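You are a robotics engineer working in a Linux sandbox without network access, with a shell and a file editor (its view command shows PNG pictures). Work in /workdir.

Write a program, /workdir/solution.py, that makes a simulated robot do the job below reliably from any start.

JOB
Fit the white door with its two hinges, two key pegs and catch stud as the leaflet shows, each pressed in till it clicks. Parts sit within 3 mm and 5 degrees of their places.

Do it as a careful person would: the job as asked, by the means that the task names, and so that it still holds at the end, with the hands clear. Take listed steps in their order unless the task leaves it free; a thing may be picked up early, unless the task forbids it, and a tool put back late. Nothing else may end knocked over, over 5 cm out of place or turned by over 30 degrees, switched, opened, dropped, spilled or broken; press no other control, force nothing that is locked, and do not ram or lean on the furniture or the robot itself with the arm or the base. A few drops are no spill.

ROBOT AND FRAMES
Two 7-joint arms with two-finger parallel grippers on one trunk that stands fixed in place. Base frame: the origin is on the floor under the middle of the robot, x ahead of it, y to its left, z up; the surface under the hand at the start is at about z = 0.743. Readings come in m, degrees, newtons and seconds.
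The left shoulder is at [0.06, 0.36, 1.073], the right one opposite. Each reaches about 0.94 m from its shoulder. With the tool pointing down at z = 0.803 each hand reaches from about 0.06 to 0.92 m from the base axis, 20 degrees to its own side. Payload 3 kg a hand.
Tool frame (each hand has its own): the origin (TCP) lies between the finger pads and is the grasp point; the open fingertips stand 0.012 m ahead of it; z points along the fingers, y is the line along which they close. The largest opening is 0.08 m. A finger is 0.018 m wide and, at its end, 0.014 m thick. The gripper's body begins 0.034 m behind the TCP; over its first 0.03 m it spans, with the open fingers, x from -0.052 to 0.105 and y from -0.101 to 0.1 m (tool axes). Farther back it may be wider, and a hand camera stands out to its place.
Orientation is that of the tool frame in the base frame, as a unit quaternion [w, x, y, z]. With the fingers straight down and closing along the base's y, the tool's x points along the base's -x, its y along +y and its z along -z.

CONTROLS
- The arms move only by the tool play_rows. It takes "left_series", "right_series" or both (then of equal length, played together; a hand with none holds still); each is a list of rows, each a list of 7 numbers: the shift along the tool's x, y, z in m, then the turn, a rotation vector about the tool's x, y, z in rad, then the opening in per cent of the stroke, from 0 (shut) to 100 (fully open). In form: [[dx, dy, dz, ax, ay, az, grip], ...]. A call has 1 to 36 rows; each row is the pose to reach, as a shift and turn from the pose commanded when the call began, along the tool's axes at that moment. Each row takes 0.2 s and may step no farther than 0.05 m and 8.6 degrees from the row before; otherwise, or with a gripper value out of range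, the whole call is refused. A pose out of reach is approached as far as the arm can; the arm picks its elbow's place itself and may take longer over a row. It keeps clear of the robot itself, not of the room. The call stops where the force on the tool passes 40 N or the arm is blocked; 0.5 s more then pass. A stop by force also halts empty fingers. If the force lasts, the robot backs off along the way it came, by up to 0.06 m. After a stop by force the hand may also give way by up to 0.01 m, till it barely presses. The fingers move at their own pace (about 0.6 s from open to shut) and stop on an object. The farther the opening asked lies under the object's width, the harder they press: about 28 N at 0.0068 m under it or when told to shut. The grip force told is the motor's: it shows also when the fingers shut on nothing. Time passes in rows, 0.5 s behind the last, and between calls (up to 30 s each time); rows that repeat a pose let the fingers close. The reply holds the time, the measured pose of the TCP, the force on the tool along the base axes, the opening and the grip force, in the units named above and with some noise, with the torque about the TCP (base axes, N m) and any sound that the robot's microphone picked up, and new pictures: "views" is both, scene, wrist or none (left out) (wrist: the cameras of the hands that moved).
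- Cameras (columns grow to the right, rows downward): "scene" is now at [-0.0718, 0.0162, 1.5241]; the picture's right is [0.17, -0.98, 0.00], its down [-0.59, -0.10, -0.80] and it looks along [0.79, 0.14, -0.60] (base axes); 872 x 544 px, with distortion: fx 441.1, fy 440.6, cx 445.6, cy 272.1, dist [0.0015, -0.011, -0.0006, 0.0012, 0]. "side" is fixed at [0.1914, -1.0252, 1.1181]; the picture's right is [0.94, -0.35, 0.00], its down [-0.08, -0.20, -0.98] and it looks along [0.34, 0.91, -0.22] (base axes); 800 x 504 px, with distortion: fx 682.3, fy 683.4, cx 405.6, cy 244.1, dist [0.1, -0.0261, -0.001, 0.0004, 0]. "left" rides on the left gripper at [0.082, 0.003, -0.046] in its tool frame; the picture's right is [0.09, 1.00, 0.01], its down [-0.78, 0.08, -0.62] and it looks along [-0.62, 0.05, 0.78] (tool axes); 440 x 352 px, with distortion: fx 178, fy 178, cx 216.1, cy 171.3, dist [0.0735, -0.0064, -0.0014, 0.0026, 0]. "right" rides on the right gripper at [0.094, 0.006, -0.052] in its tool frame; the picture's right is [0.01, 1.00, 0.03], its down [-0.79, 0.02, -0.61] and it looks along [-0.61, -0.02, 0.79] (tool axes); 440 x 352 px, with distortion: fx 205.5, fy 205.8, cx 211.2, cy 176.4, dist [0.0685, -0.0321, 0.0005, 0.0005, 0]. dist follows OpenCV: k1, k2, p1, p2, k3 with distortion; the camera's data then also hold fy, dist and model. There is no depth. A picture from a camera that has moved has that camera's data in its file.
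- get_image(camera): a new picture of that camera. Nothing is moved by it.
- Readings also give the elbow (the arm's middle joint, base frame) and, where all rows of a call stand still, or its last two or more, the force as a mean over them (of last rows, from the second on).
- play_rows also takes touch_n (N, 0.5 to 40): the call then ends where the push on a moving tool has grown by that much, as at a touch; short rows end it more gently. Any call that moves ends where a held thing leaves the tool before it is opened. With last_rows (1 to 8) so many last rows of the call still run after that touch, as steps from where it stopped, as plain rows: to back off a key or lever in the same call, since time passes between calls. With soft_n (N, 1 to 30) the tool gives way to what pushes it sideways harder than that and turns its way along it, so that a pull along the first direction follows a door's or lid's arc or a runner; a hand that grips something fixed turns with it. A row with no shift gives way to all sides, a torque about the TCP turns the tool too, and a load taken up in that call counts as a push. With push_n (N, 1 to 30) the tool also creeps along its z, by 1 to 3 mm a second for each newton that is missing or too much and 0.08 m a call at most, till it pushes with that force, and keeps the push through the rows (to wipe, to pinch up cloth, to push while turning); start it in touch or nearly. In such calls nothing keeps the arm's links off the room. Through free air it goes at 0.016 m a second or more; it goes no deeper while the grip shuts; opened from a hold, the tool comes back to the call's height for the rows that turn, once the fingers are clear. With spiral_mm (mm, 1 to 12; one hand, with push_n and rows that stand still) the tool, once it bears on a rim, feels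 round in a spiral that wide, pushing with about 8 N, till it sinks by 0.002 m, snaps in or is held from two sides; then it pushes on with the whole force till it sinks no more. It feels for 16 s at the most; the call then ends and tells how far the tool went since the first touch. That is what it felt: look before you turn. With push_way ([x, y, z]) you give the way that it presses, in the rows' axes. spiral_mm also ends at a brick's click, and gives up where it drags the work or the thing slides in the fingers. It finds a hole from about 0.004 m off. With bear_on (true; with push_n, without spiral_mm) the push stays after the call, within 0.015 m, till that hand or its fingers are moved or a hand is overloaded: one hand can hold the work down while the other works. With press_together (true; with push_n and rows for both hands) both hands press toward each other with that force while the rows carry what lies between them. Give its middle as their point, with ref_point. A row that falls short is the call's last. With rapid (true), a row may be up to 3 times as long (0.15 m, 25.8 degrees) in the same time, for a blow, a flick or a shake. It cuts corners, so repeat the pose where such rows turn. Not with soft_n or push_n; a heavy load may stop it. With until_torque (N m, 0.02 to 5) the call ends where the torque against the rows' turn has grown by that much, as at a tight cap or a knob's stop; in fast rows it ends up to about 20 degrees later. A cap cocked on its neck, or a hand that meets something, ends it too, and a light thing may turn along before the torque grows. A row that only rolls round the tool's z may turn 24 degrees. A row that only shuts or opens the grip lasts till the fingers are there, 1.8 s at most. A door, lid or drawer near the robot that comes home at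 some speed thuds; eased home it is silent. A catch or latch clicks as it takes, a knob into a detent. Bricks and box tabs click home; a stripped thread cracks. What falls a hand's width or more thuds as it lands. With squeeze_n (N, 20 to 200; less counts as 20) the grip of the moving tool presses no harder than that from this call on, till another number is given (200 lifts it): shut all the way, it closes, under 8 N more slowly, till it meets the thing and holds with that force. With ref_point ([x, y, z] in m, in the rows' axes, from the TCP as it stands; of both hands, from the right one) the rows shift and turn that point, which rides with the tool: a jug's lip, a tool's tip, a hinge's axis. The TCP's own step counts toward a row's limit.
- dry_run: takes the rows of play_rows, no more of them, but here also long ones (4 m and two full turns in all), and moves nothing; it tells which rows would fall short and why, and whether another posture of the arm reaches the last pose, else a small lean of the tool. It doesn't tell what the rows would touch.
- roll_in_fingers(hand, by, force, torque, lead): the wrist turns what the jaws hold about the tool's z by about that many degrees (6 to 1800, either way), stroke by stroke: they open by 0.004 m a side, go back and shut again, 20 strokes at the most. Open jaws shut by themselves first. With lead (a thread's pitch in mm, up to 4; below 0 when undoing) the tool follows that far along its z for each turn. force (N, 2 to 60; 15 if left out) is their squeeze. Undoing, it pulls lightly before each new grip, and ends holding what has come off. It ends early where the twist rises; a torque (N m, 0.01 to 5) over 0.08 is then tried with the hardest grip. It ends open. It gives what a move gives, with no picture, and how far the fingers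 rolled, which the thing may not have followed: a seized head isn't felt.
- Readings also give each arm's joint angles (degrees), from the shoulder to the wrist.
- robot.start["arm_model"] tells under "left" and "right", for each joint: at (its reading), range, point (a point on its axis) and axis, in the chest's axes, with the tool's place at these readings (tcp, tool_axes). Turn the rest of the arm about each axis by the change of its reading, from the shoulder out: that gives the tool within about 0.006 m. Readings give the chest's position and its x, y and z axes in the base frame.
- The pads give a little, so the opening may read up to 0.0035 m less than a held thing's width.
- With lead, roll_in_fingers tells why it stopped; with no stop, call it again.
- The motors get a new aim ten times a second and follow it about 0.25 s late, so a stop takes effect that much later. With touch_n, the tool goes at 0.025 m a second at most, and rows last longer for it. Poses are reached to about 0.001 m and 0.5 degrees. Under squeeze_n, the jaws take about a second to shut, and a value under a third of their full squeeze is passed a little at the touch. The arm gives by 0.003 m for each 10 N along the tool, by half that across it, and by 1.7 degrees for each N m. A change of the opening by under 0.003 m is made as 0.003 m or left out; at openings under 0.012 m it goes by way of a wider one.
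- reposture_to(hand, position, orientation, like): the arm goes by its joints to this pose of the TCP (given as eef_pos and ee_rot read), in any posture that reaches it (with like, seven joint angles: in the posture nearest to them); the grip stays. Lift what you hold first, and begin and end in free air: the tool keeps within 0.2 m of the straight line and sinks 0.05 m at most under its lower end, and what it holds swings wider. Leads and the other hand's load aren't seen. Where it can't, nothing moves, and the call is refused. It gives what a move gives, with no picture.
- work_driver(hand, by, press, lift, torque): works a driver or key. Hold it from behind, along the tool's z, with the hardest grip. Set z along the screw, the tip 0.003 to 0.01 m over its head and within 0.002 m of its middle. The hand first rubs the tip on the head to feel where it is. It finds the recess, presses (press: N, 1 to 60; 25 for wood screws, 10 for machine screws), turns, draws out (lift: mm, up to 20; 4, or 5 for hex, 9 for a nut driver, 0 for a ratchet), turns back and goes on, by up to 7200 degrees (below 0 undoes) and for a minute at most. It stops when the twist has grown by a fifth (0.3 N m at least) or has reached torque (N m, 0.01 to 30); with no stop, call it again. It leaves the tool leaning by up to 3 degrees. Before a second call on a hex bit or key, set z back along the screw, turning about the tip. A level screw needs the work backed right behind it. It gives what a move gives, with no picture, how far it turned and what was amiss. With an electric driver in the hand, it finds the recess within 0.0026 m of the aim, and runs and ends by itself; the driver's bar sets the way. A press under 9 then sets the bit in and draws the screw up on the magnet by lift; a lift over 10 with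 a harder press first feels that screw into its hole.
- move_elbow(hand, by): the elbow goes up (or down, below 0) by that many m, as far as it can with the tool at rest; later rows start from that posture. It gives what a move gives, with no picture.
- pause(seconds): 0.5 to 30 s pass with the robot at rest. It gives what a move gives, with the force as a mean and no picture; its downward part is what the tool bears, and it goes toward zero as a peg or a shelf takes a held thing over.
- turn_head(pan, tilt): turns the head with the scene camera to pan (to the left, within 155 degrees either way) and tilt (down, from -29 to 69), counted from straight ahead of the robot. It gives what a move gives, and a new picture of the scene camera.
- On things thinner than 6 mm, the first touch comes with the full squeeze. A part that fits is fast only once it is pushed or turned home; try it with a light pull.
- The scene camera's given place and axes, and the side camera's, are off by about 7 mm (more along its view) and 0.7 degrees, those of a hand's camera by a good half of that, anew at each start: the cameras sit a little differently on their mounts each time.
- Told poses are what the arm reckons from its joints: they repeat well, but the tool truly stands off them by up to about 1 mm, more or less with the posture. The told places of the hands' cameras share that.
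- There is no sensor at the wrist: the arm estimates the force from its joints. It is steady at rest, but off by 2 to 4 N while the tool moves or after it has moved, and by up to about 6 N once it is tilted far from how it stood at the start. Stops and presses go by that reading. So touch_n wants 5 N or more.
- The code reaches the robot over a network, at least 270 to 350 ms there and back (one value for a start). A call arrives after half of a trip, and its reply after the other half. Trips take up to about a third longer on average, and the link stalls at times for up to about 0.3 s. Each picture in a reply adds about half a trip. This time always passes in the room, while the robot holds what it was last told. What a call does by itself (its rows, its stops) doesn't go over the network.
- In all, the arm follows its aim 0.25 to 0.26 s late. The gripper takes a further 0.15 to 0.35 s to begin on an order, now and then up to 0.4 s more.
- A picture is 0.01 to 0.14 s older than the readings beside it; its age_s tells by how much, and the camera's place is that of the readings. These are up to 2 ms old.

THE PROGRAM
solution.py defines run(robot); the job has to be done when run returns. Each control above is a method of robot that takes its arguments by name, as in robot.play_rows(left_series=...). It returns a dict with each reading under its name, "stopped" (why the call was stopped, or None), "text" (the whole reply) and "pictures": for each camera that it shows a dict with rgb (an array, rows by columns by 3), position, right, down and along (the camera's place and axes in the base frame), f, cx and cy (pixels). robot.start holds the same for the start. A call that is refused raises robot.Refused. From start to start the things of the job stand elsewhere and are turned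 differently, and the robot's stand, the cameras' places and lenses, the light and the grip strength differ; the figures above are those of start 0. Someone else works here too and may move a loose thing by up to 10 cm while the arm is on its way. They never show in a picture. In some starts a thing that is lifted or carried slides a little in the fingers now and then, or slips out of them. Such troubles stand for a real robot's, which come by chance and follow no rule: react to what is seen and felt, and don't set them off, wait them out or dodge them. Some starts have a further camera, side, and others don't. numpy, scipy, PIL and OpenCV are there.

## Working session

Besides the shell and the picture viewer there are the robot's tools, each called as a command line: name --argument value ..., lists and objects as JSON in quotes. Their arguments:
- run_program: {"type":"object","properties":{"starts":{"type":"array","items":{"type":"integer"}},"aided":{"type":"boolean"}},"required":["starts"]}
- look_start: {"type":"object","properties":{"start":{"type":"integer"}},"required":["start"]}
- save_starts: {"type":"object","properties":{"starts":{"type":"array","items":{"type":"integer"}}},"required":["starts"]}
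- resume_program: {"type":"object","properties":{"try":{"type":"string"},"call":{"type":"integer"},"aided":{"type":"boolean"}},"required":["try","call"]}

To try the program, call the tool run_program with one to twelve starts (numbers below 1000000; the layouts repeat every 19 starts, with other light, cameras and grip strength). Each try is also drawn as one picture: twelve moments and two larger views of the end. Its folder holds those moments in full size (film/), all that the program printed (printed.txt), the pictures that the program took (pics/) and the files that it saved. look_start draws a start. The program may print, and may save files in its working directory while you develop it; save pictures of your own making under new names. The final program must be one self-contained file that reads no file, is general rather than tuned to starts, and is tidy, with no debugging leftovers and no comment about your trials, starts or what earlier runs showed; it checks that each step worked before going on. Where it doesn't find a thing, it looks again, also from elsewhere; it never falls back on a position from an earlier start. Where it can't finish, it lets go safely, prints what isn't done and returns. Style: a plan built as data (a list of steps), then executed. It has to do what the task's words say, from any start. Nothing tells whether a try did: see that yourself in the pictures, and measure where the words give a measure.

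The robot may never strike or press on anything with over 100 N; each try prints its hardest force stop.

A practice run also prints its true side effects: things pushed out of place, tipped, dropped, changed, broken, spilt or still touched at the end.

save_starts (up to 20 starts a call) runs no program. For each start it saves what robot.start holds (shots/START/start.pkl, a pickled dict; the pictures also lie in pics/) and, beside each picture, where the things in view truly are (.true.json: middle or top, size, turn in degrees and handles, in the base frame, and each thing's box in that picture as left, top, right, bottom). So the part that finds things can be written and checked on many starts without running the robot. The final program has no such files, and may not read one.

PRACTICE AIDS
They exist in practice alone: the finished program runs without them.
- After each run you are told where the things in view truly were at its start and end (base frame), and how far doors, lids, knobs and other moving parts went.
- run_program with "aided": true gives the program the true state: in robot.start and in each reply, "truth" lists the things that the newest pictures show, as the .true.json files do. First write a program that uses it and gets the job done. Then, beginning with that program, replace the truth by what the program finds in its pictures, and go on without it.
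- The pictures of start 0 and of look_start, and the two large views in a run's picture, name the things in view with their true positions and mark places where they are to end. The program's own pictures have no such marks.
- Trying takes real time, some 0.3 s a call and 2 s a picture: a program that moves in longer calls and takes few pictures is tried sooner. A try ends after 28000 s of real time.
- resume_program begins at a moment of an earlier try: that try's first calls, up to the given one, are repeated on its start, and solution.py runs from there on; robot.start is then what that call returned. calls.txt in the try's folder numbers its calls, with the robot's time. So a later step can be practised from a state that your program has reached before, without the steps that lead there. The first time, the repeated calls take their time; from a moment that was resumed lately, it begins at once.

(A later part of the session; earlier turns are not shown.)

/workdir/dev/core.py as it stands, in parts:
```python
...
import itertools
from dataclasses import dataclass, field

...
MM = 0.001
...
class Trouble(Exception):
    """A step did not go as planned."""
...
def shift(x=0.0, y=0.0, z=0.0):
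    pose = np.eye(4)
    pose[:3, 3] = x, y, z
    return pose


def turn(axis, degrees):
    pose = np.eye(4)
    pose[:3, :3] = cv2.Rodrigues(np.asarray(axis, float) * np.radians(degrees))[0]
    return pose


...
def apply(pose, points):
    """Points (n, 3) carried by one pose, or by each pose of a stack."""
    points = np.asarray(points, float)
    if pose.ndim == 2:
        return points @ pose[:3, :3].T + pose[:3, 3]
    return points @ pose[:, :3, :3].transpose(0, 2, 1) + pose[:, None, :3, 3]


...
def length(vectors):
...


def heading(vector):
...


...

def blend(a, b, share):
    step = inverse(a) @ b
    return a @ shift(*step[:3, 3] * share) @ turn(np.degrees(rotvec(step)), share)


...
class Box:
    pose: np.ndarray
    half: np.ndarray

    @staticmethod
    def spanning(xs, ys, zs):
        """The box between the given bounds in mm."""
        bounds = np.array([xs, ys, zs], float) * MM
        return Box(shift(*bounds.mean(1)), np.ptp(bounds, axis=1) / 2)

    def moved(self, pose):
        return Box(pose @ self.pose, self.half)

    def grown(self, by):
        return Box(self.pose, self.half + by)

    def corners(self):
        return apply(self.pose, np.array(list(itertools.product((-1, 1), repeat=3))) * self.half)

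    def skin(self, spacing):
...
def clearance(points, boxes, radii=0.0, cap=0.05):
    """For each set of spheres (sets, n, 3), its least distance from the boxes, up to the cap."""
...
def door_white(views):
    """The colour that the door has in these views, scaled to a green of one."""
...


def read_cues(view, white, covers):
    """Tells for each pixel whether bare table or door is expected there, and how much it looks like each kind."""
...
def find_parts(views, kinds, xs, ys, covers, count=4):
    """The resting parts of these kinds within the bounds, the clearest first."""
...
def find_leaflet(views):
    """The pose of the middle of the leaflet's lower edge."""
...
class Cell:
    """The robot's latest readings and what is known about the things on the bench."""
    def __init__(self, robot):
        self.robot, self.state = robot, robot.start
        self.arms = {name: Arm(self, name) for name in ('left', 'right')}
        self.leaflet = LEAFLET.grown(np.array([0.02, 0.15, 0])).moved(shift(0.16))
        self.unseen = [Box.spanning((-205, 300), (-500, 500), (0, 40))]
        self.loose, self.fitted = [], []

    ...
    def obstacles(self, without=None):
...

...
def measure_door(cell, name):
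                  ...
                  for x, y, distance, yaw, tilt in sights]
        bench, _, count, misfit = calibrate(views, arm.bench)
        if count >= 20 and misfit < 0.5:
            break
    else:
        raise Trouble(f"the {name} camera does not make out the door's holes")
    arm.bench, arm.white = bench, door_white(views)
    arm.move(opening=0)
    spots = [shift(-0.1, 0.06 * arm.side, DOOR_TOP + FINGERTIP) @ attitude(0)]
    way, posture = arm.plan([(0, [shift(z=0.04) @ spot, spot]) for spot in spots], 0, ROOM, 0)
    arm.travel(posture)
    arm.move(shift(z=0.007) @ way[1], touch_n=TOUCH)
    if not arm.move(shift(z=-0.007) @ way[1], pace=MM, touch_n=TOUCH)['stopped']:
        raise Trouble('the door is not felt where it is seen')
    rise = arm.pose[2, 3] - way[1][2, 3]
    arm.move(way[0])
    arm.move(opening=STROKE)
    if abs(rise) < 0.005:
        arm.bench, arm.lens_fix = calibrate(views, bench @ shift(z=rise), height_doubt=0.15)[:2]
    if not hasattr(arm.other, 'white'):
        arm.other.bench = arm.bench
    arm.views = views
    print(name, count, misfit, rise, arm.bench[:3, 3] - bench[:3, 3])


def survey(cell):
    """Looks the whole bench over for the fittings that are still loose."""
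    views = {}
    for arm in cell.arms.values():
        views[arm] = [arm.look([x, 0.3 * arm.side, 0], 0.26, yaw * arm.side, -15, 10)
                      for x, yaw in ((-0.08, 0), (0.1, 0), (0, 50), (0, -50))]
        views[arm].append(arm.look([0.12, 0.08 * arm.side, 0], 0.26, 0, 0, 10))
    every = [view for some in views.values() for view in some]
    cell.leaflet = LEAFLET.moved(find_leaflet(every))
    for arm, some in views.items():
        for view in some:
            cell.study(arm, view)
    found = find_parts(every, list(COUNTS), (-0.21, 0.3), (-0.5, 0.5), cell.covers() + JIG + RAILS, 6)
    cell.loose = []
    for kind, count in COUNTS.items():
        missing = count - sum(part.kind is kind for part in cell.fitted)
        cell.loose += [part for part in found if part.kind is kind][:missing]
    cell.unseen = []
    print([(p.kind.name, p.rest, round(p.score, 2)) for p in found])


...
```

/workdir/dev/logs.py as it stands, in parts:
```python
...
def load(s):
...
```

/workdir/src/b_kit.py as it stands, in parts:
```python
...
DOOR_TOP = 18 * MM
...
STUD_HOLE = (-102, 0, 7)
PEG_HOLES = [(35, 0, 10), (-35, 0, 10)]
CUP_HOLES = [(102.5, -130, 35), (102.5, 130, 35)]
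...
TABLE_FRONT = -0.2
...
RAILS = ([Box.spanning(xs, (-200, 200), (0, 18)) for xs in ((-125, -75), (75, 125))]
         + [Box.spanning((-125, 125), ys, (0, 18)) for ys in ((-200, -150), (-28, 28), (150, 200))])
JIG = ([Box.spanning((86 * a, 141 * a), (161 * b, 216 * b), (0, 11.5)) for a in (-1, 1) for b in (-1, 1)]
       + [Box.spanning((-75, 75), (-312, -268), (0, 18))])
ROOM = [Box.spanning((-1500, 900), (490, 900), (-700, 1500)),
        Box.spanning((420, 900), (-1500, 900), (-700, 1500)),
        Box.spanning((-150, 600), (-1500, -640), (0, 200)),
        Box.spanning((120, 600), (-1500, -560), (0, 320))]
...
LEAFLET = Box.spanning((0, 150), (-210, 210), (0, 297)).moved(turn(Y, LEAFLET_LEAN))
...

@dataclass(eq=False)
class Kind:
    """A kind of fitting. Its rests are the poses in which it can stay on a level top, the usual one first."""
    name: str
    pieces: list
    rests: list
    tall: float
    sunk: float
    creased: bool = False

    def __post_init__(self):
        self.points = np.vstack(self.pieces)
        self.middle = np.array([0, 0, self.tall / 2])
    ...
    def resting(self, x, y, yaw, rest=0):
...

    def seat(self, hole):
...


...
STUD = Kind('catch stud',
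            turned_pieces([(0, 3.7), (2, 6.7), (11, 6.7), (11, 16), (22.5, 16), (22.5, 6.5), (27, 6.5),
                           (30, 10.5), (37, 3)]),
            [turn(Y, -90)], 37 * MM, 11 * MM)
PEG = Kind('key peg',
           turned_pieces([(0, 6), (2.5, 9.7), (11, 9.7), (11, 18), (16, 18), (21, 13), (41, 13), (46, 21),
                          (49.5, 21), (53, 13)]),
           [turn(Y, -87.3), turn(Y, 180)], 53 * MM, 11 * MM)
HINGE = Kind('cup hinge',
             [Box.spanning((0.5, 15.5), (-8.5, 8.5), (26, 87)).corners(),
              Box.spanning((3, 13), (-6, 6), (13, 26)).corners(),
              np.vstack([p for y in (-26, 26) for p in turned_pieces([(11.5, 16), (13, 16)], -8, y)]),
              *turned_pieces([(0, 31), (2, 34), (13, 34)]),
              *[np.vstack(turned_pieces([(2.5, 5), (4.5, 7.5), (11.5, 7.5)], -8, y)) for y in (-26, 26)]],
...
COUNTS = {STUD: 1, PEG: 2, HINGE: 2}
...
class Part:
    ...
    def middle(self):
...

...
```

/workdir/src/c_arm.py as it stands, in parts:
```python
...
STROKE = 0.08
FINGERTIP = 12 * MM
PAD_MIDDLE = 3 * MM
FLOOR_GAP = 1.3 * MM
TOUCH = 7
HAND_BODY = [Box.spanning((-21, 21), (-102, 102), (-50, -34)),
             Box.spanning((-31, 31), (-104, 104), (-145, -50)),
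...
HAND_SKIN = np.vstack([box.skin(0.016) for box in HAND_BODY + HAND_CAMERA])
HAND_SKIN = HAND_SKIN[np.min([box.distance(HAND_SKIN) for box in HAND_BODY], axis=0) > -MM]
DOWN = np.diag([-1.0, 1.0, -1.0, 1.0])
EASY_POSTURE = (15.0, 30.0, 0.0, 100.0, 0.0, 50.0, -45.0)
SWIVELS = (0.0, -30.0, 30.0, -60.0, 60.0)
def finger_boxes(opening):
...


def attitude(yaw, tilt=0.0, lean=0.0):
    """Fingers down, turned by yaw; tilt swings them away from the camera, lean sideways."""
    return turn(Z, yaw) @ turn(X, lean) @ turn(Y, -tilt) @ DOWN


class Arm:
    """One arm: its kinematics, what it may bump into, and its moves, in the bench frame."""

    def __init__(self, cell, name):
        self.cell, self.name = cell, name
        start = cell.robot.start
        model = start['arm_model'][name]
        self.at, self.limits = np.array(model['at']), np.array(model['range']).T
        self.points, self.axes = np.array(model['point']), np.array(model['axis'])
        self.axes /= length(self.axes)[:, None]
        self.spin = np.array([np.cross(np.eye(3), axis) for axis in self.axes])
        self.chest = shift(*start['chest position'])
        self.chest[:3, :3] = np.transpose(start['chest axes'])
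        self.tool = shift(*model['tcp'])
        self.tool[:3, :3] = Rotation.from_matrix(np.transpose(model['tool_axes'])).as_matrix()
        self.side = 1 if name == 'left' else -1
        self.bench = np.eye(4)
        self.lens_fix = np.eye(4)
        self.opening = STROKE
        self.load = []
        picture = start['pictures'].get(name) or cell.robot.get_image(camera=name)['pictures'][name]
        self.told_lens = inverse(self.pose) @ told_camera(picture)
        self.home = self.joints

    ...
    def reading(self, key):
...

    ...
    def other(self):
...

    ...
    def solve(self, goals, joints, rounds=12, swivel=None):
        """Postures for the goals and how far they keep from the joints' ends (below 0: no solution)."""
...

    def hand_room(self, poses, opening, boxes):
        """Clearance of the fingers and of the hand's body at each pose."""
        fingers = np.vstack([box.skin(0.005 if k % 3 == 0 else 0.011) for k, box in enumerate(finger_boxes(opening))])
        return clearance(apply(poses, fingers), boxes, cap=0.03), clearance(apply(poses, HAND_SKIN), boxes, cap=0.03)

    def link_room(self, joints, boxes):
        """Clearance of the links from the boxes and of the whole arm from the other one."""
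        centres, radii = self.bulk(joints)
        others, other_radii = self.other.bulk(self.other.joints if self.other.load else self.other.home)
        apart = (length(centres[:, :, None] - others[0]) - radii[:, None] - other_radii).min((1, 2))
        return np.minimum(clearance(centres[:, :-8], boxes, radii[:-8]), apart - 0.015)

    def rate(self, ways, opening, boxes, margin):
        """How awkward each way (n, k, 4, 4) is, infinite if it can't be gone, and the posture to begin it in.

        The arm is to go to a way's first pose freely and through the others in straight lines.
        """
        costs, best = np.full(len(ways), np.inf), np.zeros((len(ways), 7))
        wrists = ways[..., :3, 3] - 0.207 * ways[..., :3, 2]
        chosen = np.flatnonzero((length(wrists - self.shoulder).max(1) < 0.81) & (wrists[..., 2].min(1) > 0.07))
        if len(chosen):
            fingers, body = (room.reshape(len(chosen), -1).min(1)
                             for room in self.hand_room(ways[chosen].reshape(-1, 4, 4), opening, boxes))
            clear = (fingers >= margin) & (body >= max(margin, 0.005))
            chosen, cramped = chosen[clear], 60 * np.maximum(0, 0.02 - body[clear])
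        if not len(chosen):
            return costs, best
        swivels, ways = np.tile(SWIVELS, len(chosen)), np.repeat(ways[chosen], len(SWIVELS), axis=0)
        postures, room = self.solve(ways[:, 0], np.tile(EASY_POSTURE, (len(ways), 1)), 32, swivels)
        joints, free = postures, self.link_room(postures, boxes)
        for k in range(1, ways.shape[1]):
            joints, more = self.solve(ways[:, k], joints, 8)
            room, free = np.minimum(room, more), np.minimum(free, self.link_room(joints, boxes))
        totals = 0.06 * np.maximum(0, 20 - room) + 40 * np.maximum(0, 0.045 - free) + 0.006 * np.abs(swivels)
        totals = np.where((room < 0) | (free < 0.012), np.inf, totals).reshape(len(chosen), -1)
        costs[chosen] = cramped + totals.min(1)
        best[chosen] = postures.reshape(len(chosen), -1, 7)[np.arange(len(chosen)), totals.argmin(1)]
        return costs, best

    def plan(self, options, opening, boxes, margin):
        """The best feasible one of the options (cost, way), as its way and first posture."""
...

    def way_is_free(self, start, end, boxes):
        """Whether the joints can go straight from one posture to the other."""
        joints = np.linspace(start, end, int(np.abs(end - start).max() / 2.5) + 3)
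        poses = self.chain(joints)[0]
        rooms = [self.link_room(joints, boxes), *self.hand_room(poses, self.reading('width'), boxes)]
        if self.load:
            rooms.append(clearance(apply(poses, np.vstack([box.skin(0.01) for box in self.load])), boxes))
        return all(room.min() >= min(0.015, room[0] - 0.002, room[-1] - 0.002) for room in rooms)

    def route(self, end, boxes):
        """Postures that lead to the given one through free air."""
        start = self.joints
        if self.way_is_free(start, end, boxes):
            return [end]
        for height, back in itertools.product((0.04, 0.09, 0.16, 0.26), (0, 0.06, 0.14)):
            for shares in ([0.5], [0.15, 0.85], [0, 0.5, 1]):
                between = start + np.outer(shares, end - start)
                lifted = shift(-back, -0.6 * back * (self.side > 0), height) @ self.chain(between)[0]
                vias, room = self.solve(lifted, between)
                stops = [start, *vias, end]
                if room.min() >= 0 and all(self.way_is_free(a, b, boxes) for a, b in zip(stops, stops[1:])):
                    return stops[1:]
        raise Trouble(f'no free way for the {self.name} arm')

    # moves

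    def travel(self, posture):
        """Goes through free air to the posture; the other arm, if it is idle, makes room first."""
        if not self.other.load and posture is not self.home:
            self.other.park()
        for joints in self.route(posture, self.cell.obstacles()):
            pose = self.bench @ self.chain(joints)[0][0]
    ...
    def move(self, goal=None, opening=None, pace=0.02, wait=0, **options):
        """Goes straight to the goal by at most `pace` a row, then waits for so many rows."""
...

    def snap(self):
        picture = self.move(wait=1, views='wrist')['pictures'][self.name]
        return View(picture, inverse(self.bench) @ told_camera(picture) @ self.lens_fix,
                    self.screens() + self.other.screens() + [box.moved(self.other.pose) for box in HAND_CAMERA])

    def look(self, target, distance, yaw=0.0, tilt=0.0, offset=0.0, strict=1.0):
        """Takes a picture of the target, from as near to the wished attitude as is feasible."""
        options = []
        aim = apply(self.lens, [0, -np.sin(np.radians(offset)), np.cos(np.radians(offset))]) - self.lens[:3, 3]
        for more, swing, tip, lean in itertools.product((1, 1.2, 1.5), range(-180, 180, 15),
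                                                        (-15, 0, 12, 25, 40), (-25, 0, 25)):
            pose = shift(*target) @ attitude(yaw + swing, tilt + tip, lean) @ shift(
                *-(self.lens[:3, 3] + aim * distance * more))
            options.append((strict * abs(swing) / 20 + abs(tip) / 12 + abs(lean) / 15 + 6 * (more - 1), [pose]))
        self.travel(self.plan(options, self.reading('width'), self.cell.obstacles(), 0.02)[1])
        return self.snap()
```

View /workdir/pics/a.png

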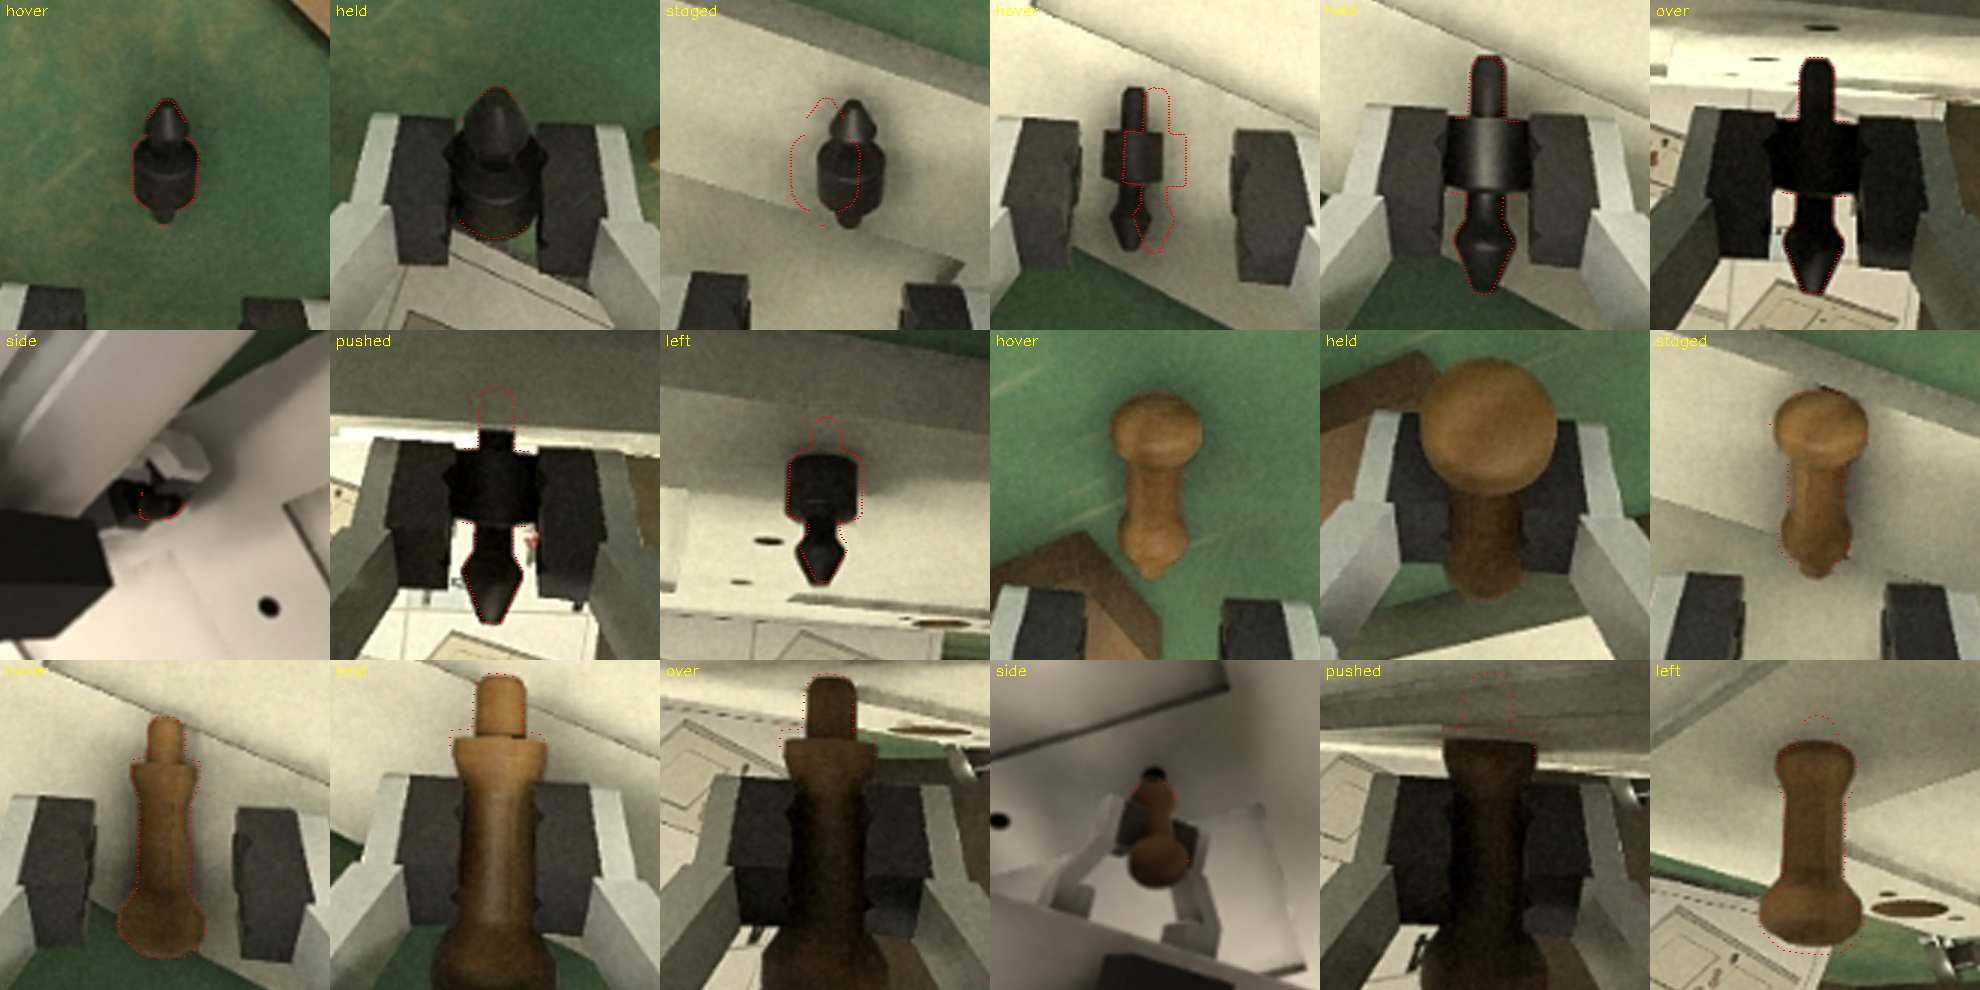

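```bash
cd /workdir && python - <<'EOF'
p='src/c_arm.py'; s=open(p).read()
s=s.replace('''def attitude(''','''FINGER_SKINS = [np.vstack([box.skin(0.011 if k else 0.005) for k, box in enumerate(finger)])
                for finger in (finger_boxes(0)[:3], finger_boxes(0)[3:])]


def attitude(''',1)
s=s.replace('''class Arm:
''','''@dataclass(eq=False)
class Reach:
    """Tool poses to go through: freely to the first, then in straight lines, with the fingers so far open."""
    cost: float
    way: list
    opening: float
    note: object = None
    posture: np.ndarray = None


class Arm:
''',1)
a=s.index("    def hand_room(self"); b=s.index("    def link_room")
s=s[:a]+'''    @staticmethod
    def hand_room(poses, openings, boxes):
        """Clearance of the fingers and of the hand's body at each pose."""
        spread = poses[:, None, :3, 1] * np.reshape(openings, (-1, 1, 1)) / 2
        fingers = [clearance(apply(poses, skin) + side * spread, boxes) for side, skin in zip((-1, 1), FINGER_SKINS)]
        return np.minimum(*fingers), clearance(apply(poses, HAND_SKIN), boxes, cap=0.03)

'''+s[b:]
a=s.index("    def rate(self"); b=s.index("    def way_is_free")
s=s[:a]+'''    def rate(self, reaches, boxes, margin):
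        """Those of the reaches that are feasible, each with its best posture and with its awkwardness added."""
        ways = np.array([reach.way for reach in reaches])
        wrists = ways[..., :3, 3] - 0.207 * ways[..., :3, 2]
        chosen = np.flatnonzero((length(wrists - self.shoulder).max(1) < 0.81) & (wrists[..., 2].min(1) > 0.07))
        if not len(chosen):
            return []
        openings = np.repeat([reaches[k].opening for k in chosen], ways.shape[1])
        fingers, body = (room.reshape(len(chosen), -1).min(1)
                         for room in self.hand_room(ways[chosen].reshape(-1, 4, 4), openings, boxes))
        clear = (fingers >= margin) & (body >= max(margin, 0.005))
        chosen, cramped = chosen[clear], 60 * np.maximum(0, 0.02 - body[clear])
        if not len(chosen):
            return []
        swivels, ways = np.tile(SWIVELS, len(chosen)), np.repeat(ways[chosen], len(SWIVELS), axis=0)
        postures, room = self.solve(ways[:, 0], np.tile(EASY_POSTURE, (len(ways), 1)), 32, swivels)
        joints, free = postures, self.link_room(postures, boxes)
        for k in range(1, ways.shape[1]):
            joints, more = self.solve(ways[:, k], joints, 8)
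            room, free = np.minimum(room, more), np.minimum(free, self.link_room(joints, boxes))
        costs = 0.06 * np.maximum(0, 20 - room) + 40 * np.maximum(0, 0.045 - free) + 0.006 * np.abs(swivels)
        costs = np.where((room < 0) | (free < 0.012), np.inf, costs).reshape(len(chosen), -1) + cramped[:, None]
        return [replace(reaches[k], cost=reaches[k].cost + row.min(), posture=some[row.argmin()])
                for k, row, some in zip(chosen, costs, postures.reshape(len(chosen), -1, 7)) if row.min() < np.inf]

    def feasible(self, reaches, boxes, margin, enough=None):
        """The feasible reaches, the best first; all of them, or so many as are enough."""
        reaches, found = sorted(reaches, key=lambda reach: reach.cost), []
        for first in range(0, len(reaches), 120):
            if len(found) == enough and reaches[first].cost + 0.5 > found[-1].cost:
                break
            found += self.rate(reaches[first:first + 120], boxes, margin)
            found = sorted(found, key=lambda reach: reach.cost)[:enough]
        return found

    def choose(self, reaches, boxes, margin):
        """The best of the reaches from the present posture."""
        found = self.feasible(reaches, boxes, margin, 5)
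        if not found:
            raise Trouble(f'the {self.name} hand cannot get there')
        return min(found, key=lambda reach: reach.cost + 0.003 * length(reach.posture - self.joints))

'''+s[b:]
a=s.index("    def way_is_free"); b=s.index("    # moves")
s=s[:a]+'''    def way_is_free(self, start, end, boxes):
        """Whether the joints can go straight from one posture to the other, keeping a load on its line."""
        joints = np.linspace(start, end, int(np.abs(end - start).max() / 2.5) + 3)
        poses = self.chain(joints)[0]
        rooms = [self.link_room(joints, boxes), *self.hand_room(poses, self.reading('width'), boxes)]
        if self.load:
            if length(poses[:, :3, 3] - np.linspace(poses[0, :3, 3], poses[-1, :3, 3], len(poses))).max() > 0.04:
                return False
            rooms.append(clearance(apply(poses, self.load.skin()), boxes))
        return all(room.min() >= min(0.015, room[0] - 0.002, room[-1] - 0.002) for room in rooms)

    def route(self, end, boxes):
        """Postures that lead to the given one through free air, as low as may be."""
        start = self.joints
        if self.way_is_free(start, end, boxes):
            return [end]
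        first, last = self.chain([start, end])[0][:, :3, 3]
        for height, back in itertools.product((0, 0.03, 0.06, 0.1, 0.16, 0.26), (0, 0.06, 0.14)):
            for shares in ([0.5], [0.15, 0.5, 0.85], [0, 0.25, 0.5, 0.75, 1]):
                between = start + np.outer(shares, end - start)
                poses = self.chain(between)[0]
                poses[:, :3, 3] = first + np.outer(shares, last - first) + (-back, -0.6 * back * (self.side > 0), height)
                if self.load:
                    poses[:, 0, 3] = np.maximum(poses[:, 0, 3], TABLE_FRONT + 0.08)
                vias, room = self.solve(poses, between, 16)
                stops = [start, *vias, end]
                if room.min() >= 0 and all(self.way_is_free(a, b, boxes) for a, b in zip(stops, stops[1:])):
                    return stops[1:]
        raise Trouble(f'there is no free way for the {self.name} arm')

'''+s[b:]
s=s.replace("        self.load = []\n","        self.load = None\n        self.white = None\n")
s=s.replace('''        options = []
        aim =''','''        reaches = []
        aim =''')
s=s.replace("            options.append((strict * abs(swing) / 20 + abs(tip) / 12 + abs(lean) / 15 + 6 * (more - 1), [pose]))","            cost = abs(swing) / 20 + abs(tip) / 12 + abs(lean) / 15 + 6 * (more - 1)\n            reaches.append(Reach(cost, [pose], self.reading('width')))")
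s=s.replace(", offset=0.0, strict=1.0)",", offset=0.0)")
s=s.replace("self.travel(self.plan(options, self.reading('width'), self.cell.obstacles(), 0.02)[1])","self.travel(self.choose(reaches, self.cell.obstacles(), 0.02).posture)")
open(p,'w').write(s)

p='src/a_base.py'; s=open(p).read()
s=s.replace("dataclass, field","dataclass, replace")
a=s.index("def blend("); b=s.index("@dataclass\nclass Box")
s=s[:a]+s[b:]
open(p,'w').write(s)

p='src/b_kit.py'; s=open(p).read()
s=s.replace("[(0, 6), (2.5, 9.7), (11, 9.7), (11, 18), (16, 18), (21, 13)","[(0, 6), (2.5, 9.7), (12, 9.7), (12, 18), (15, 18), (21, 13)")
s=s.replace("53 * MM, 11 * MM)","53 * MM, 12 * MM)")
s+='''
    def skin(self):
        return np.vstack([box.skin(0.01) for box in self.boxes()])
'''
open(p,'w').write(s)

p='src/f_cell.py'; s=open(p).read()
a=s.index("    spots = [shift(-0.1"); b=s.index("    if abs(rise)")
s=s[:a]+'''    spots = [shift(x, y * arm.side, DOOR_TOP + FINGERTIP) @ DOWN for x, y in ((-0.1, 0.06), (-0.1, 0.15))]
    reach = arm.choose([Reach(k, from_above(spot), 0) for k, spot in enumerate(spots)], ROOM, 0)
    arm.travel(reach.posture)
    if not arm.lower(reach.way[1], 0.007, 0.007):
        raise Trouble('the door is not felt where it is seen')
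    arm.move(wait=6, push_n=TOUCH)
    rise = arm.pose[2, 3] - reach.way[1][2, 3]
    arm.move(reach.way[0])
    arm.move(opening=STROKE)
'''+s[b:]
s=s.replace("if not hasattr(arm.other, 'white'):","if arm.other.white is None:").replace("    arm.views = views\n","")
s=s.replace("    print(name, count, misfit, rise, arm.bench[:3, 3] - bench[:3, 3])\n","    note('measured', name, count, misfit, rise, arm.bench[:3, 3])\n")
s=s.replace("    print([(p.kind.name, p.rest, round(p.score, 2)) for p in found])\n","    note('survey', found[:9])\n")
open(p,'w').write(s)

p='src/c_arm.py'; s=open(p).read()
s=s.replace('''    def snap(self):''','''    def lower(self, goal, early, beyond):
        """Feels its way down to the goal, slowly from `early` above it to `beyond` it; tells whether it touched."""
        if self.pose[2, 3] > goal[2, 3] + early:
            if self.move(shift(z=early) @ goal, pace=0.004, touch_n=TOUCH)['stopped']:
                return True
        return bool(self.move(shift(z=-beyond) @ goal, pace=MM, touch_n=TOUCH - 1)['stopped'])

    def snap(self):''')
s=s.replace('''@dataclass(eq=False)
class Reach:''','''def from_above(pose):
    return [shift(z=HOVER) @ pose, pose]


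@dataclass(eq=False)
class Reach:''')
s=s.replace("TOUCH = 7\n","HOVER = 0.045\nTOUCH = 7\n")
open(p,'w').write(s)
EOF
cat > src/g_grips.py <<'EOF'


# ---------------------------------------------------------------- grips, and how to get from one to the next

@dataclass(eq=False)
class Grip:
    """The tool's pose in a part's frame, and the part's width between the pads."""
    tool: np.ndarray
    width: float
    cost: float = 0.0
    inserts: bool = False


@dataclass(eq=False)
class Carry:
    """One leg of a part's way into the door."""
    arm: Arm
    grip: Grip
    place: Part


def pads_at(x, z, slant, flip, roll=0.0):
    """The tool with its pads' middle at (x, z) mm; it comes from a part's free end at a slant of 0, from +x at 90."""
    return shift(x * MM, 0, z * MM) @ turn(Z, roll) @ turn(Y, slant) @ DOWN @ turn(Z, flip) @ shift(z=-PAD_MIDDLE)


def off_floor(kind, tool):
    """The tool, raised till its fingertips clear what the part lies on."""
    tips = np.vstack([box.corners() for box in finger_boxes(0.024)[::3]])
    return shift(x=max(0, FLOOR_GAP - apply(kind.rests[0] @ tool, tips)[:, 2].min())) @ tool


def round_grips(kind, firm, others):
    """Grips on a turned part: across it at the given (station, width) pairs, or from end to end."""
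    grips = []
    for flip in (0, 180):
        grips += [Grip(off_floor(kind, pads_at(0, firm[0], slant, flip)), firm[1] * MM, 0, True) for slant in (30, 40)]
        for (k, (z, width)), slant, roll in itertools.product(enumerate(others), range(45, 136, 15), (-10, 0, 10)):
            tool = off_floor(kind, pads_at(0, z, slant, flip, roll))
            grips.append(Grip(tool, width * MM, 0.6 * min(k, 1) + abs(slant - 90) / 200 + abs(roll) / 20))
        for swing, aside in itertools.product(range(-45, 46, 15), (-4, 0, 4)):
            tool = shift(0, aside * MM) @ pads_at(0, kind.tall / MM / 2, 90, flip + 90, swing)
            grips.append(Grip(off_floor(kind, tool), kind.tall, 1.0 + abs(swing) / 200 + abs(aside) / 15))
    return grips


def hinge_grips():
    """Grips on the hinge's arm: on a lying one, and from above on one that stands."""
    grips = []
    for flip in (0, 180):
        for z, slant in itertools.product((42, 57, 72), range(57, 148, 15)):
            grips.append(Grip(off_floor(HINGE, pads_at(8, z, slant, flip)), 17 * MM, abs(slant - 72) / 200))
        for slant, (roll, width) in itertools.product((-40, -28, -15, 0, 15, 28, 40), ((0, 17), (90, 15))):
            grips.append(Grip(pads_at(8, 64, slant, flip, roll), width * MM, abs(slant) / 100 + roll / 450, True))
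    return grips


GRIPS = {STUD: round_grips(STUD, (20, 16), [(17, 16), (33, 10.5), (1, 6.7)]),
         PEG: round_grips(PEG, (31, 13), [(31, 13), (49, 21), (10, 18), (1, 9.7)]),
         HINGE: hinge_grips()}


def resting_places(kind):
    """Where on the door a part may be set down to be gripped anew."""
    spots = [(0, y, yaw, 0) for y in (-0.089, 0.089) for yaw in range(0, 360, 45)]
    if kind is HINGE:
        spots += [(x, y, yaw, 1) for x in (-0.035, 0.02) for y in (-0.095, 0.095) for yaw in range(0, 360, 30)]
    else:
        spots += [(-0.1, y, yaw, 0) for y in (-0.12, -0.06, 0.06, 0.12) for yaw in (-20, 0, 20)]
    return [Part(kind, kind.resting(*spot), spot[3]) for spot in spots]


def ways_to_take(part, grip):
    """Reaches for the grip, also cramped ones and ones askew, after which the closing fingers turn the part."""
    tool, reaches = part.pose @ grip.tool, []
    skews = (0, -12, 12) if grip.inserts or grip.width > 0.03 else (0, -12, 12, -25, 25, -38, 38)
    for skew, (play, cost) in itertools.product(skews, ((0.007, 0), (0.0035, 0.8), (0.002, 2.2))):
        pose = shift(*tool[:3, 3]) @ turn(Z, skew) @ shift(*-tool[:3, 3]) @ tool
        opening = grip.width + 2 * play + 0.03 * abs(np.tan(np.radians(skew)))
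        reaches.append(Reach(2 * grip.cost + cost + abs(skew) / 9, from_above(pose), opening, (part, grip)))
    return reaches


def ways_to_put(place, grip, spins=(0,)):
    return [Reach(grip.cost, from_above(place.pose @ turn(Z, spin) @ grip.tool),
                  min(grip.width + 0.02, STROKE), (place, grip)) for spin in spins]


def entry_depth(kind, grip):
    """How far the part can go into its hole before the fingers come down on the door."""
    tips = np.vstack([box.corners() for box in finger_boxes(grip.width)])
    return min(kind.sunk, apply(grip.tool, tips)[:, 2].min() - FLOOR_GAP)


def ways_to_insert(seat, grip):
    reaches = ways_to_put(seat, grip, (0,) if seat.kind is HINGE else range(0, 360, 15))
    short = shift(z=seat.kind.sunk - entry_depth(seat.kind, grip))
    return [replace(reach, way=[reach.way[0], short @ reach.way[1]]) for reach in reaches]


def cheapest_chain(links, starts, goals):
    """The cheapest chain of nodes from a start to a goal, over links (node, node, cost) that go both ways."""
    best = {start: (0.0, [start]) for start in starts}
    for _ in range(8):
        for a, b, cost in links:
            for here, there in ((a, b), (b, a)):
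                if here in best and best[here][0] + cost < best.get(there, (np.inf,))[0]:
                    best[there] = best[here][0] + cost, best[here][1] + [there]
    return min((best[goal] for goal in goals if goal in best), key=lambda found: found[0], default=(np.inf, []))


def plan_carries(cell, part, seat=None):
    """The cost and the legs of the best way of a part into its seat or, without one, onto the door."""
    boxes, links = cell.obstacles(part), []
    others = [box for other in cell.loose + cell.fitted if other is not part for box in other.boxes()]
    places = [place for place in resting_places(part.kind) if clearance(place.skin()[None], others)[0] > 0.02]
    inserting = [grip for grip in GRIPS[part.kind] if grip.inserts]
    for arm in cell.arms.values():
        takes = arm.feasible([reach for grip in GRIPS[part.kind] for reach in ways_to_take(part, grip)],
                             boxes, SNUG, 24)
        takes += arm.feasible([reach for grip in inserting for reach in ways_to_take(part, grip)[:2]], boxes, SNUG)
        plain = sorted((grip for grip in GRIPS[part.kind] if not grip.inserts), key=lambda grip: grip.cost)[:6]
        grips = dict.fromkeys([reach.note[1] for reach in takes] + inserting + plain)
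        puts = [reach for place in places for grip in grips for reach in ways_to_put(place, grip)]
        if seat:
            puts += [reach for grip in inserting for reach in ways_to_insert(seat, grip)]
        for reach in takes + arm.feasible(puts, boxes, SNUG):
            place, grip = reach.note
            links.append((place, (arm, grip), 1 + reach.cost + 0.7 * cell.mishaps.count((arm, grip))))
    cost, chain = cheapest_chain(links, [part], [seat] if seat else [p for p in places if p.rest == 0])
    return cost, [Carry(*hold, place) for hold, place in zip(chain[1::2], chain[2::2])]
EOF
sed -i 's/^HOVER = 0.045/SNUG = 0.4 * MM\nHOVER = 0.045/' src/c_arm.py
sed -i 's/self.loose, self.fitted = \[\], \[\]/self.loose, self.fitted, self.mishaps = [], [], []/' src/f_cell.py
cat > dev/mklay.py <<'EOF'
from logs import *
out={}
for s in S:
    log=load(s)
    lf=find_leaflet([v for h in('left','right') for v in (log[h]['cal'][0],log[h]['survey'][1])]); cov=[LEAFLET.moved(lf)]; parts=[]
    for h,kinds,ys in(('right',[STUD,PEG],(-0.5,0.0)),('left',[HINGE],(0,0.5))):
        d=log[h]; w=door_white(d['cal'])
        for v in d['survey']: v.screens=[b.grown(0.002) for b in v.screens]; read_cues(v,w,cov)
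        ps=find_parts(d['survey'],kinds,(-0.21,0.28),ys,cov+JIG+RAILS)
        for k in kinds: parts+=[(k.name,p.pose) for p in ps if p.kind is k][:COUNTS[k]]
    out[s]=dict(bench=log['left']['bench'],leaflet=lf,parts=parts)
pickle.dump(out,open('layouts.pkl','wb'))
EOF
cat > dev/off.py <<'EOF'
from core import *
import pickle,time,sys
np.set_printoptions(suppress=True,precision=3)
LAY=pickle.load(open('/workdir/dev/layouts.pkl','rb')); K={k.name:k for k in COUNTS}
class Rb: pass
def mkcell(s):
    r=Rb(); r.start=pickle.load(open(f'/workdir/shots/{s}/start.pkl','rb')); c=Cell(r); L=LAY[s]
    for a in c.arms.values():
        a.home=a.solve((shift(0.36, 0.35 * a.side - 0.05, 1.1) @ DOWN)[None],a.joints[None],30)[0][0]; a.bench=L['bench']
    c.leaflet=LEAFLET.moved(L['leaflet']); c.unseen=[]
    for n,p in L['parts']:
        k=K[n]; m=apply(p,k.middle); c.loose.append(Part(k,k.resting(m[0],m[1],heading(-p[:3,2]))))
    return c
def gs(g):
    t=g.tool; p=apply(t,[0,0,PAD_MIDDLE])/MM
    return f"w{g.width/MM:.0f}z{p[2]:.0f}a{np.degrees(np.arctan2(-t[0,2],-t[2,2])):.0f}/{np.degrees(np.arcsin(t[1,2])):.0f}"
def cs(c): return f"{c.arm.name[0]}:{gs(c.grip)}->({c.place.middle[0]/MM:.0f},{c.place.middle[1]/MM:.0f},r{c.place.rest},{heading(-c.place.pose[:3,2] if c.place.rest==0 else c.place.pose[:3,0]):.0f})"
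if __name__=='__main__':
  for s in map(int,sys.argv[1:]):
    c=mkcell(s)
    for kind,hole in [(STUD,STUD_HOLE)]+[(PEG,h) for h in PEG_HOLES]+[(HINGE,h) for h in CUP_HOLES]:
        t=time.time(); seat=Part(kind,kind.seat(hole),9)
        res=[(*plan_carries(c,p,seat),p) for p in c.loose if p.kind is kind]
        cost,ch,p=min(res,key=lambda r:r[0])
        print(s,kind.name[-4:],f'{time.time()-t:.0f}s',np.round([r[0] for r in res],1),' '.join(cs(x).split('->')[0] if x.place is seat else cs(x) for x in ch),flush=True)
        c.loose.remove(p); c.fitted.append(seat)
EOF
cat src/[a-g]_*.py > dev/core.py; cd dev; export OMP_NUM_THREADS=1; python mklay.py; (python off.py 0 1 2 3 4 5 6 7 8 > o1.txt 2>&1 & python off.py 9 10 11 12 13 14 15 16 17 18 > o2.txt 2>&1; wait); cat o1.txt o2.txt
```

```text
0 stud 1s [4.2] r:w16z17a90/0->(-100,-120,r0,-20) r:w16z20a40/0
0  peg 4s [3.5 6.1] r:w13z31a40/0
0  peg 2s [3.] l:w13z31a40/0
0 inge 8s [6.  8.1] l:w17z72a87/0->(20,95,r1,90) l:w17z64a-40/0
0 inge 4s [7.3] l:w17z42a117/0->(0,89,r0,-90) l:w17z72a72/0->(-35,-95,r1,180) l:w17z64a-0/0
1 stud 1s [4.3] r:w16z17a90/0->(-100,-120,r0,-20) r:w16z20a40/0
1  peg 4s [7.4 3.4] r:w13z31a40/0
1  peg 2s [7.4] r:w10z1a90/0->(-100,-120,r0,-0) l:w13z31a30/0
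1 inge 10s [6.6 4.5] r:w17z72a72/0->(-35,-95,r1,180) r:w17z64a-0/0
1 inge 5s [7.2] l:w17z57a102/0->(0,89,r0,-90) l:w17z72a72/0->(-35,95,r1,90) l:w17z64a-28/0
2 stud 1s [4.2] r:w16z17a90/0->(-100,-120,r0,-20) r:w16z20a40/0
2  peg 5s [5.3 7.2] r:w13z31a75/0->(-100,-120,r0,-0) r:w13z31a30/0
2  peg 2s [7.2] r:w13z31a120/0->(-100,-120,r0,-0) l:w13z31a30/0
2 inge 7s [5.8 7. ] l:w17z72a87/0->(-35,95,r1,90) l:w17z64a-28/0
2 inge 4s [6.4] l:w17z42a102/0->(0,89,r0,-90) l:w17z72a72/0->(-35,-95,r1,180) l:w17z64a-0/0
3 stud 1s [4.2] r:w16z17a90/0->(-100,-120,r0,-20) r:w16z20a40/0
3  peg 3s [6.1 4.3] r:w13z31a90/0->(-100,-120,r0,-0) r:w13z31a30/0
3  peg 1s [6.1] r:w10z1a90/0->(-100,-120,r0,-0) l:w13z31a30/0
3 inge 7s [5.8 5.4] l:w17z72a87/0->(-35,95,r1,90) r:w17z64a-15/0
3 inge 3s [4.8] l:w17z72a72/0->(-35,-95,r1,-150) l:w17z64a-15/0
4 stud 1s [5.] r:w16z17a90/0->(-100,-120,r0,-20) r:w16z20a40/0
4  peg 3s [3.8 8.9] r:w13z31a40/0
4  peg 1s [8.9] l:w13z31a60/-9->(-100,-120,r0,20) l:w13z31a30/0
4 inge 7s [6.6 5.7] l:w17z72a57/0->(-35,95,r1,90) l:w17z64a-28/0
4 inge 3s [6.] l:w17z42a72/0->(0,89,r0,-90) l:w17z72a72/0->(-35,-95,r1,180) l:w17z64a-0/0
5 stud 1s [3.1] r:w16z20a40/0
5  peg 3s [5.1 4.3] r:w13z31a90/0->(-100,-120,r0,-0) r:w13z31a30/0
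5  peg 2s [5.1] r:w13z31a90/0->(-100,-120,r0,-0) r:w13z31a30/0
5 inge 7s [ 5.8 10.3] l:w17z72a87/0->(-35,95,r1,90) r:w17z64a-40/0
5 inge 3s [10.] l:w17z42a147/0->(0,89,r0,-90) l:w17z72a72/0->(-35,-95,r1,180) l:w17z64a-15/0
6 stud 1s [4.4] r:w16z17a90/0->(-100,-120,r0,-20) r:w16z20a40/0
6  peg 2s [3.4 4.3] r:w13z31a40/0
6  peg 1s [4.3] r:w13z31a90/0->(-100,-120,r0,-0) r:w13z31a30/0
6 inge 7s [5.8 4.9] l:w17z72a72/0->(-35,-95,r1,-150) r:w17z64a-15/0
6 inge 3s [5.8] l:w17z72a57/0->(-35,95,r1,90) l:w17z64a-28/0
7 stud 1s [4.2] r:w16z17a90/0->(-100,-120,r0,-20) r:w16z20a40/0
7  peg 3s [7.1 4.3] r:w13z31a90/0->(-100,-120,r0,-0) r:w13z31a30/0
7  peg 1s [7.1] r:w18z10a60/0->(-100,-120,r0,-0) l:w13z31a30/0
7 inge 6s [5.5 7.1] l:w17z72a87/0->(-35,95,r1,90) r:w17z64a-15/0
7 inge 3s [7.2] l:w17z42a102/0->(0,89,r0,-90) l:w17z72a72/0->(-35,95,r1,90) l:w17z64a-28/0
8 stud 1s [4.2] r:w16z17a90/0->(-100,-120,r0,-20) r:w16z20a40/0
8  peg 3s [4.3 6.1] r:w13z31a90/0->(-100,-120,r0,-0) r:w13z31a30/0
8  peg 2s [6.1] r:w10z1a90/0->(-100,-120,r0,-0) l:w13z31a30/0
8 inge 7s [5.  6.8] l:w17z57a72/0->(-35,-95,r1,-150) r:w17z64a-15/0
8 inge 3s [7.] l:w17z42a102/0->(0,89,r0,-90) l:w17z72a72/0->(-35,95,r1,90) l:w17z64a-28/0
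9 stud 2s [6.8] r:w7z1a90/0->(-100,-120,r0,-20) l:w16z20a40/0
9  peg 3s [4.5 5.3] r:w13z31a90/0->(-100,-120,r0,-0) r:w13z31a30/0
9  peg 2s [5.3] r:w13z31a105/0->(-100,-120,r0,-0) r:w13z31a30/0
9 inge 7s [8.6 inf] l:w17z42a117/0->(-0,89,r0,90) r:w17z57a72/0->(-35,95,r1,150) r:w17z64a-0/0
9 inge 3s [inf] 
10 stud 1s [2.2] l:w16z20a40/0
10  peg 3s [inf 6.1] r:w21z49a90/0->(-100,-120,r0,-0) l:w13z31a30/0
10  peg 2s [inf] 
10 inge 8s [5.6 7.4] l:w17z72a87/0->(-35,95,r1,90) l:w17z64a-28/0
10 inge 5s [6.8] l:w17z42a102/0->(0,89,r0,-90) l:w17z72a72/0->(-35,-95,r1,180) l:w17z64a-0/0
11 stud 2s [4.2] r:w16z17a90/0->(-100,-120,r0,-20) r:w16z20a40/0
11  peg 4s [6.1 8.3] r:w21z49a90/0->(-100,-120,r0,-0) l:w13z31a30/0
11  peg 2s [8.3] r:w53z26a90/0->(-100,-120,r0,20) l:w13z31a30/0
11 inge 8s [ 5.6 13.2] l:w17z72a87/0->(-35,-95,r1,-150) r:w17z64a-15/0
11 inge 4s [13.4] l:w17z42a147/0->(-0,89,r0,90) r:w17z57a72/0->(-35,-95,r1,-90) l:w17z64a-28/0
12 stud 1s [3.3] l:w16z20a40/0
12  peg 3s [4.3 6.6] r:w13z31a90/0->(-100,-120,r0,-0) r:w13z31a30/0
12  peg 2s [6.6] r:w13z31a105/10->(-100,-120,r0,-0) l:w13z31a30/0
12 inge 8s [5.7 5.4] l:w17z72a72/0->(-35,-95,r1,180) l:w17z64a-28/0
12 inge 4s [4.5] l:w17z72a72/0->(-35,-95,r1,180) l:w17z64a-0/0
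13 stud 1s [6.8] r:w10z33a105/0->(-100,-120,r0,-20) r:w16z20a40/0
13  peg 3s [4.6 3.4] r:w13z31a40/0
13  peg 1s [3.9] r:w13z31a40/0
13 inge 8s [5.3 6.8] l:w17z72a87/0->(-35,95,r1,90) r:w17z64a-15/0
13 inge 4s [7.] l:w17z42a102/0->(0,89,r0,-90) l:w17z72a72/0->(-35,95,r1,90) l:w17z64a-28/0
14 stud 1s [3.4] r:w16z20a40/0
14  peg 3s [6.  6.3] r:w13z31a60/0->(-100,-120,r0,-0) l:w13z31a30/0
14  peg 1s [6.3] r:w21z49a75/0->(-100,-120,r0,-0) l:w13z31a30/0
14 inge 6s [ 8.6 11.3] l:w17z57a72/0->(-35,-95,r1,-150) r:w17z64a-0/0->(-35,-95,r1,0) r:w17z64a-40/0
14 inge 3s [7.5] l:w17z57a102/0->(0,89,r0,-90) l:w17z72a72/0->(-35,95,r1,90) l:w17z64a-28/0
15 stud 1s [4.2] r:w16z17a90/0->(-100,-120,r0,-20) r:w16z20a40/0
15  peg 3s [inf 4.5] r:w13z31a75/0->(-100,-120,r0,-0) r:w13z31a30/0
15  peg 2s [inf] 
15 inge 8s [ 5.  10.4] l:w17z72a87/0->(-35,95,r1,90) r:w17z64a-0/0
15 inge 4s [11.2] l:w17z42a132/0->(-0,89,r0,90) r:w17z57a72/0->(-35,-95,r1,-90) l:w17z64a-28/0
16 stud 1s [9.1] r:w37z18a90/-30->(-100,-120,r0,20) l:w16z20a30/0
16  peg 3s [4.3 4.3] l:w13z31a90/0->(-100,-120,r0,-0) l:w13z31a30/0
16  peg 1s [4.3] r:w13z31a90/0->(-100,-120,r0,-0) r:w13z31a30/0
16 inge 6s [6.3 7.6] l:w17z72a87/0->(20,95,r1,90) l:w17z64a-28/0
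16 inge 3s [6.7] l:w17z57a117/0->(0,89,r0,-90) l:w17z72a72/0->(-35,-95,r1,180) l:w17z64a-0/0
17 stud 1s [5.2] l:w16z17a90/0->(-100,-120,r0,-20) r:w16z20a40/0
17  peg 3s [3.4 4.3] l:w13z31a40/0
17  peg 2s [4.3] r:w13z31a90/0->(-100,-120,r0,-0) r:w13z31a30/0
17 inge 6s [4.8 4.8] l:w17z72a72/0->(-35,-95,r1,180) l:w17z64a-15/0
17 inge 3s [4.5] l:w17z72a72/0->(-35,-95,r1,180) l:w17z64a-0/0
18 stud 1s [4.6] r:w16z17a75/0->(-100,-120,r0,-20) r:w16z20a40/0
18  peg 3s [6.1 3.6] l:w13z31a40/0
18  peg 1s [6.1] r:w13z31a60/0->(-100,-120,r0,-0) r:w13z31a30/0
18 inge 6s [6.2 5.1] l:w17z72a72/0->(-35,-95,r1,180) l:w17z64a-15/0
18 inge 3s [5.8] l:w17z72a87/0->(-35,95,r1,90) l:w17z64a-0/0
```

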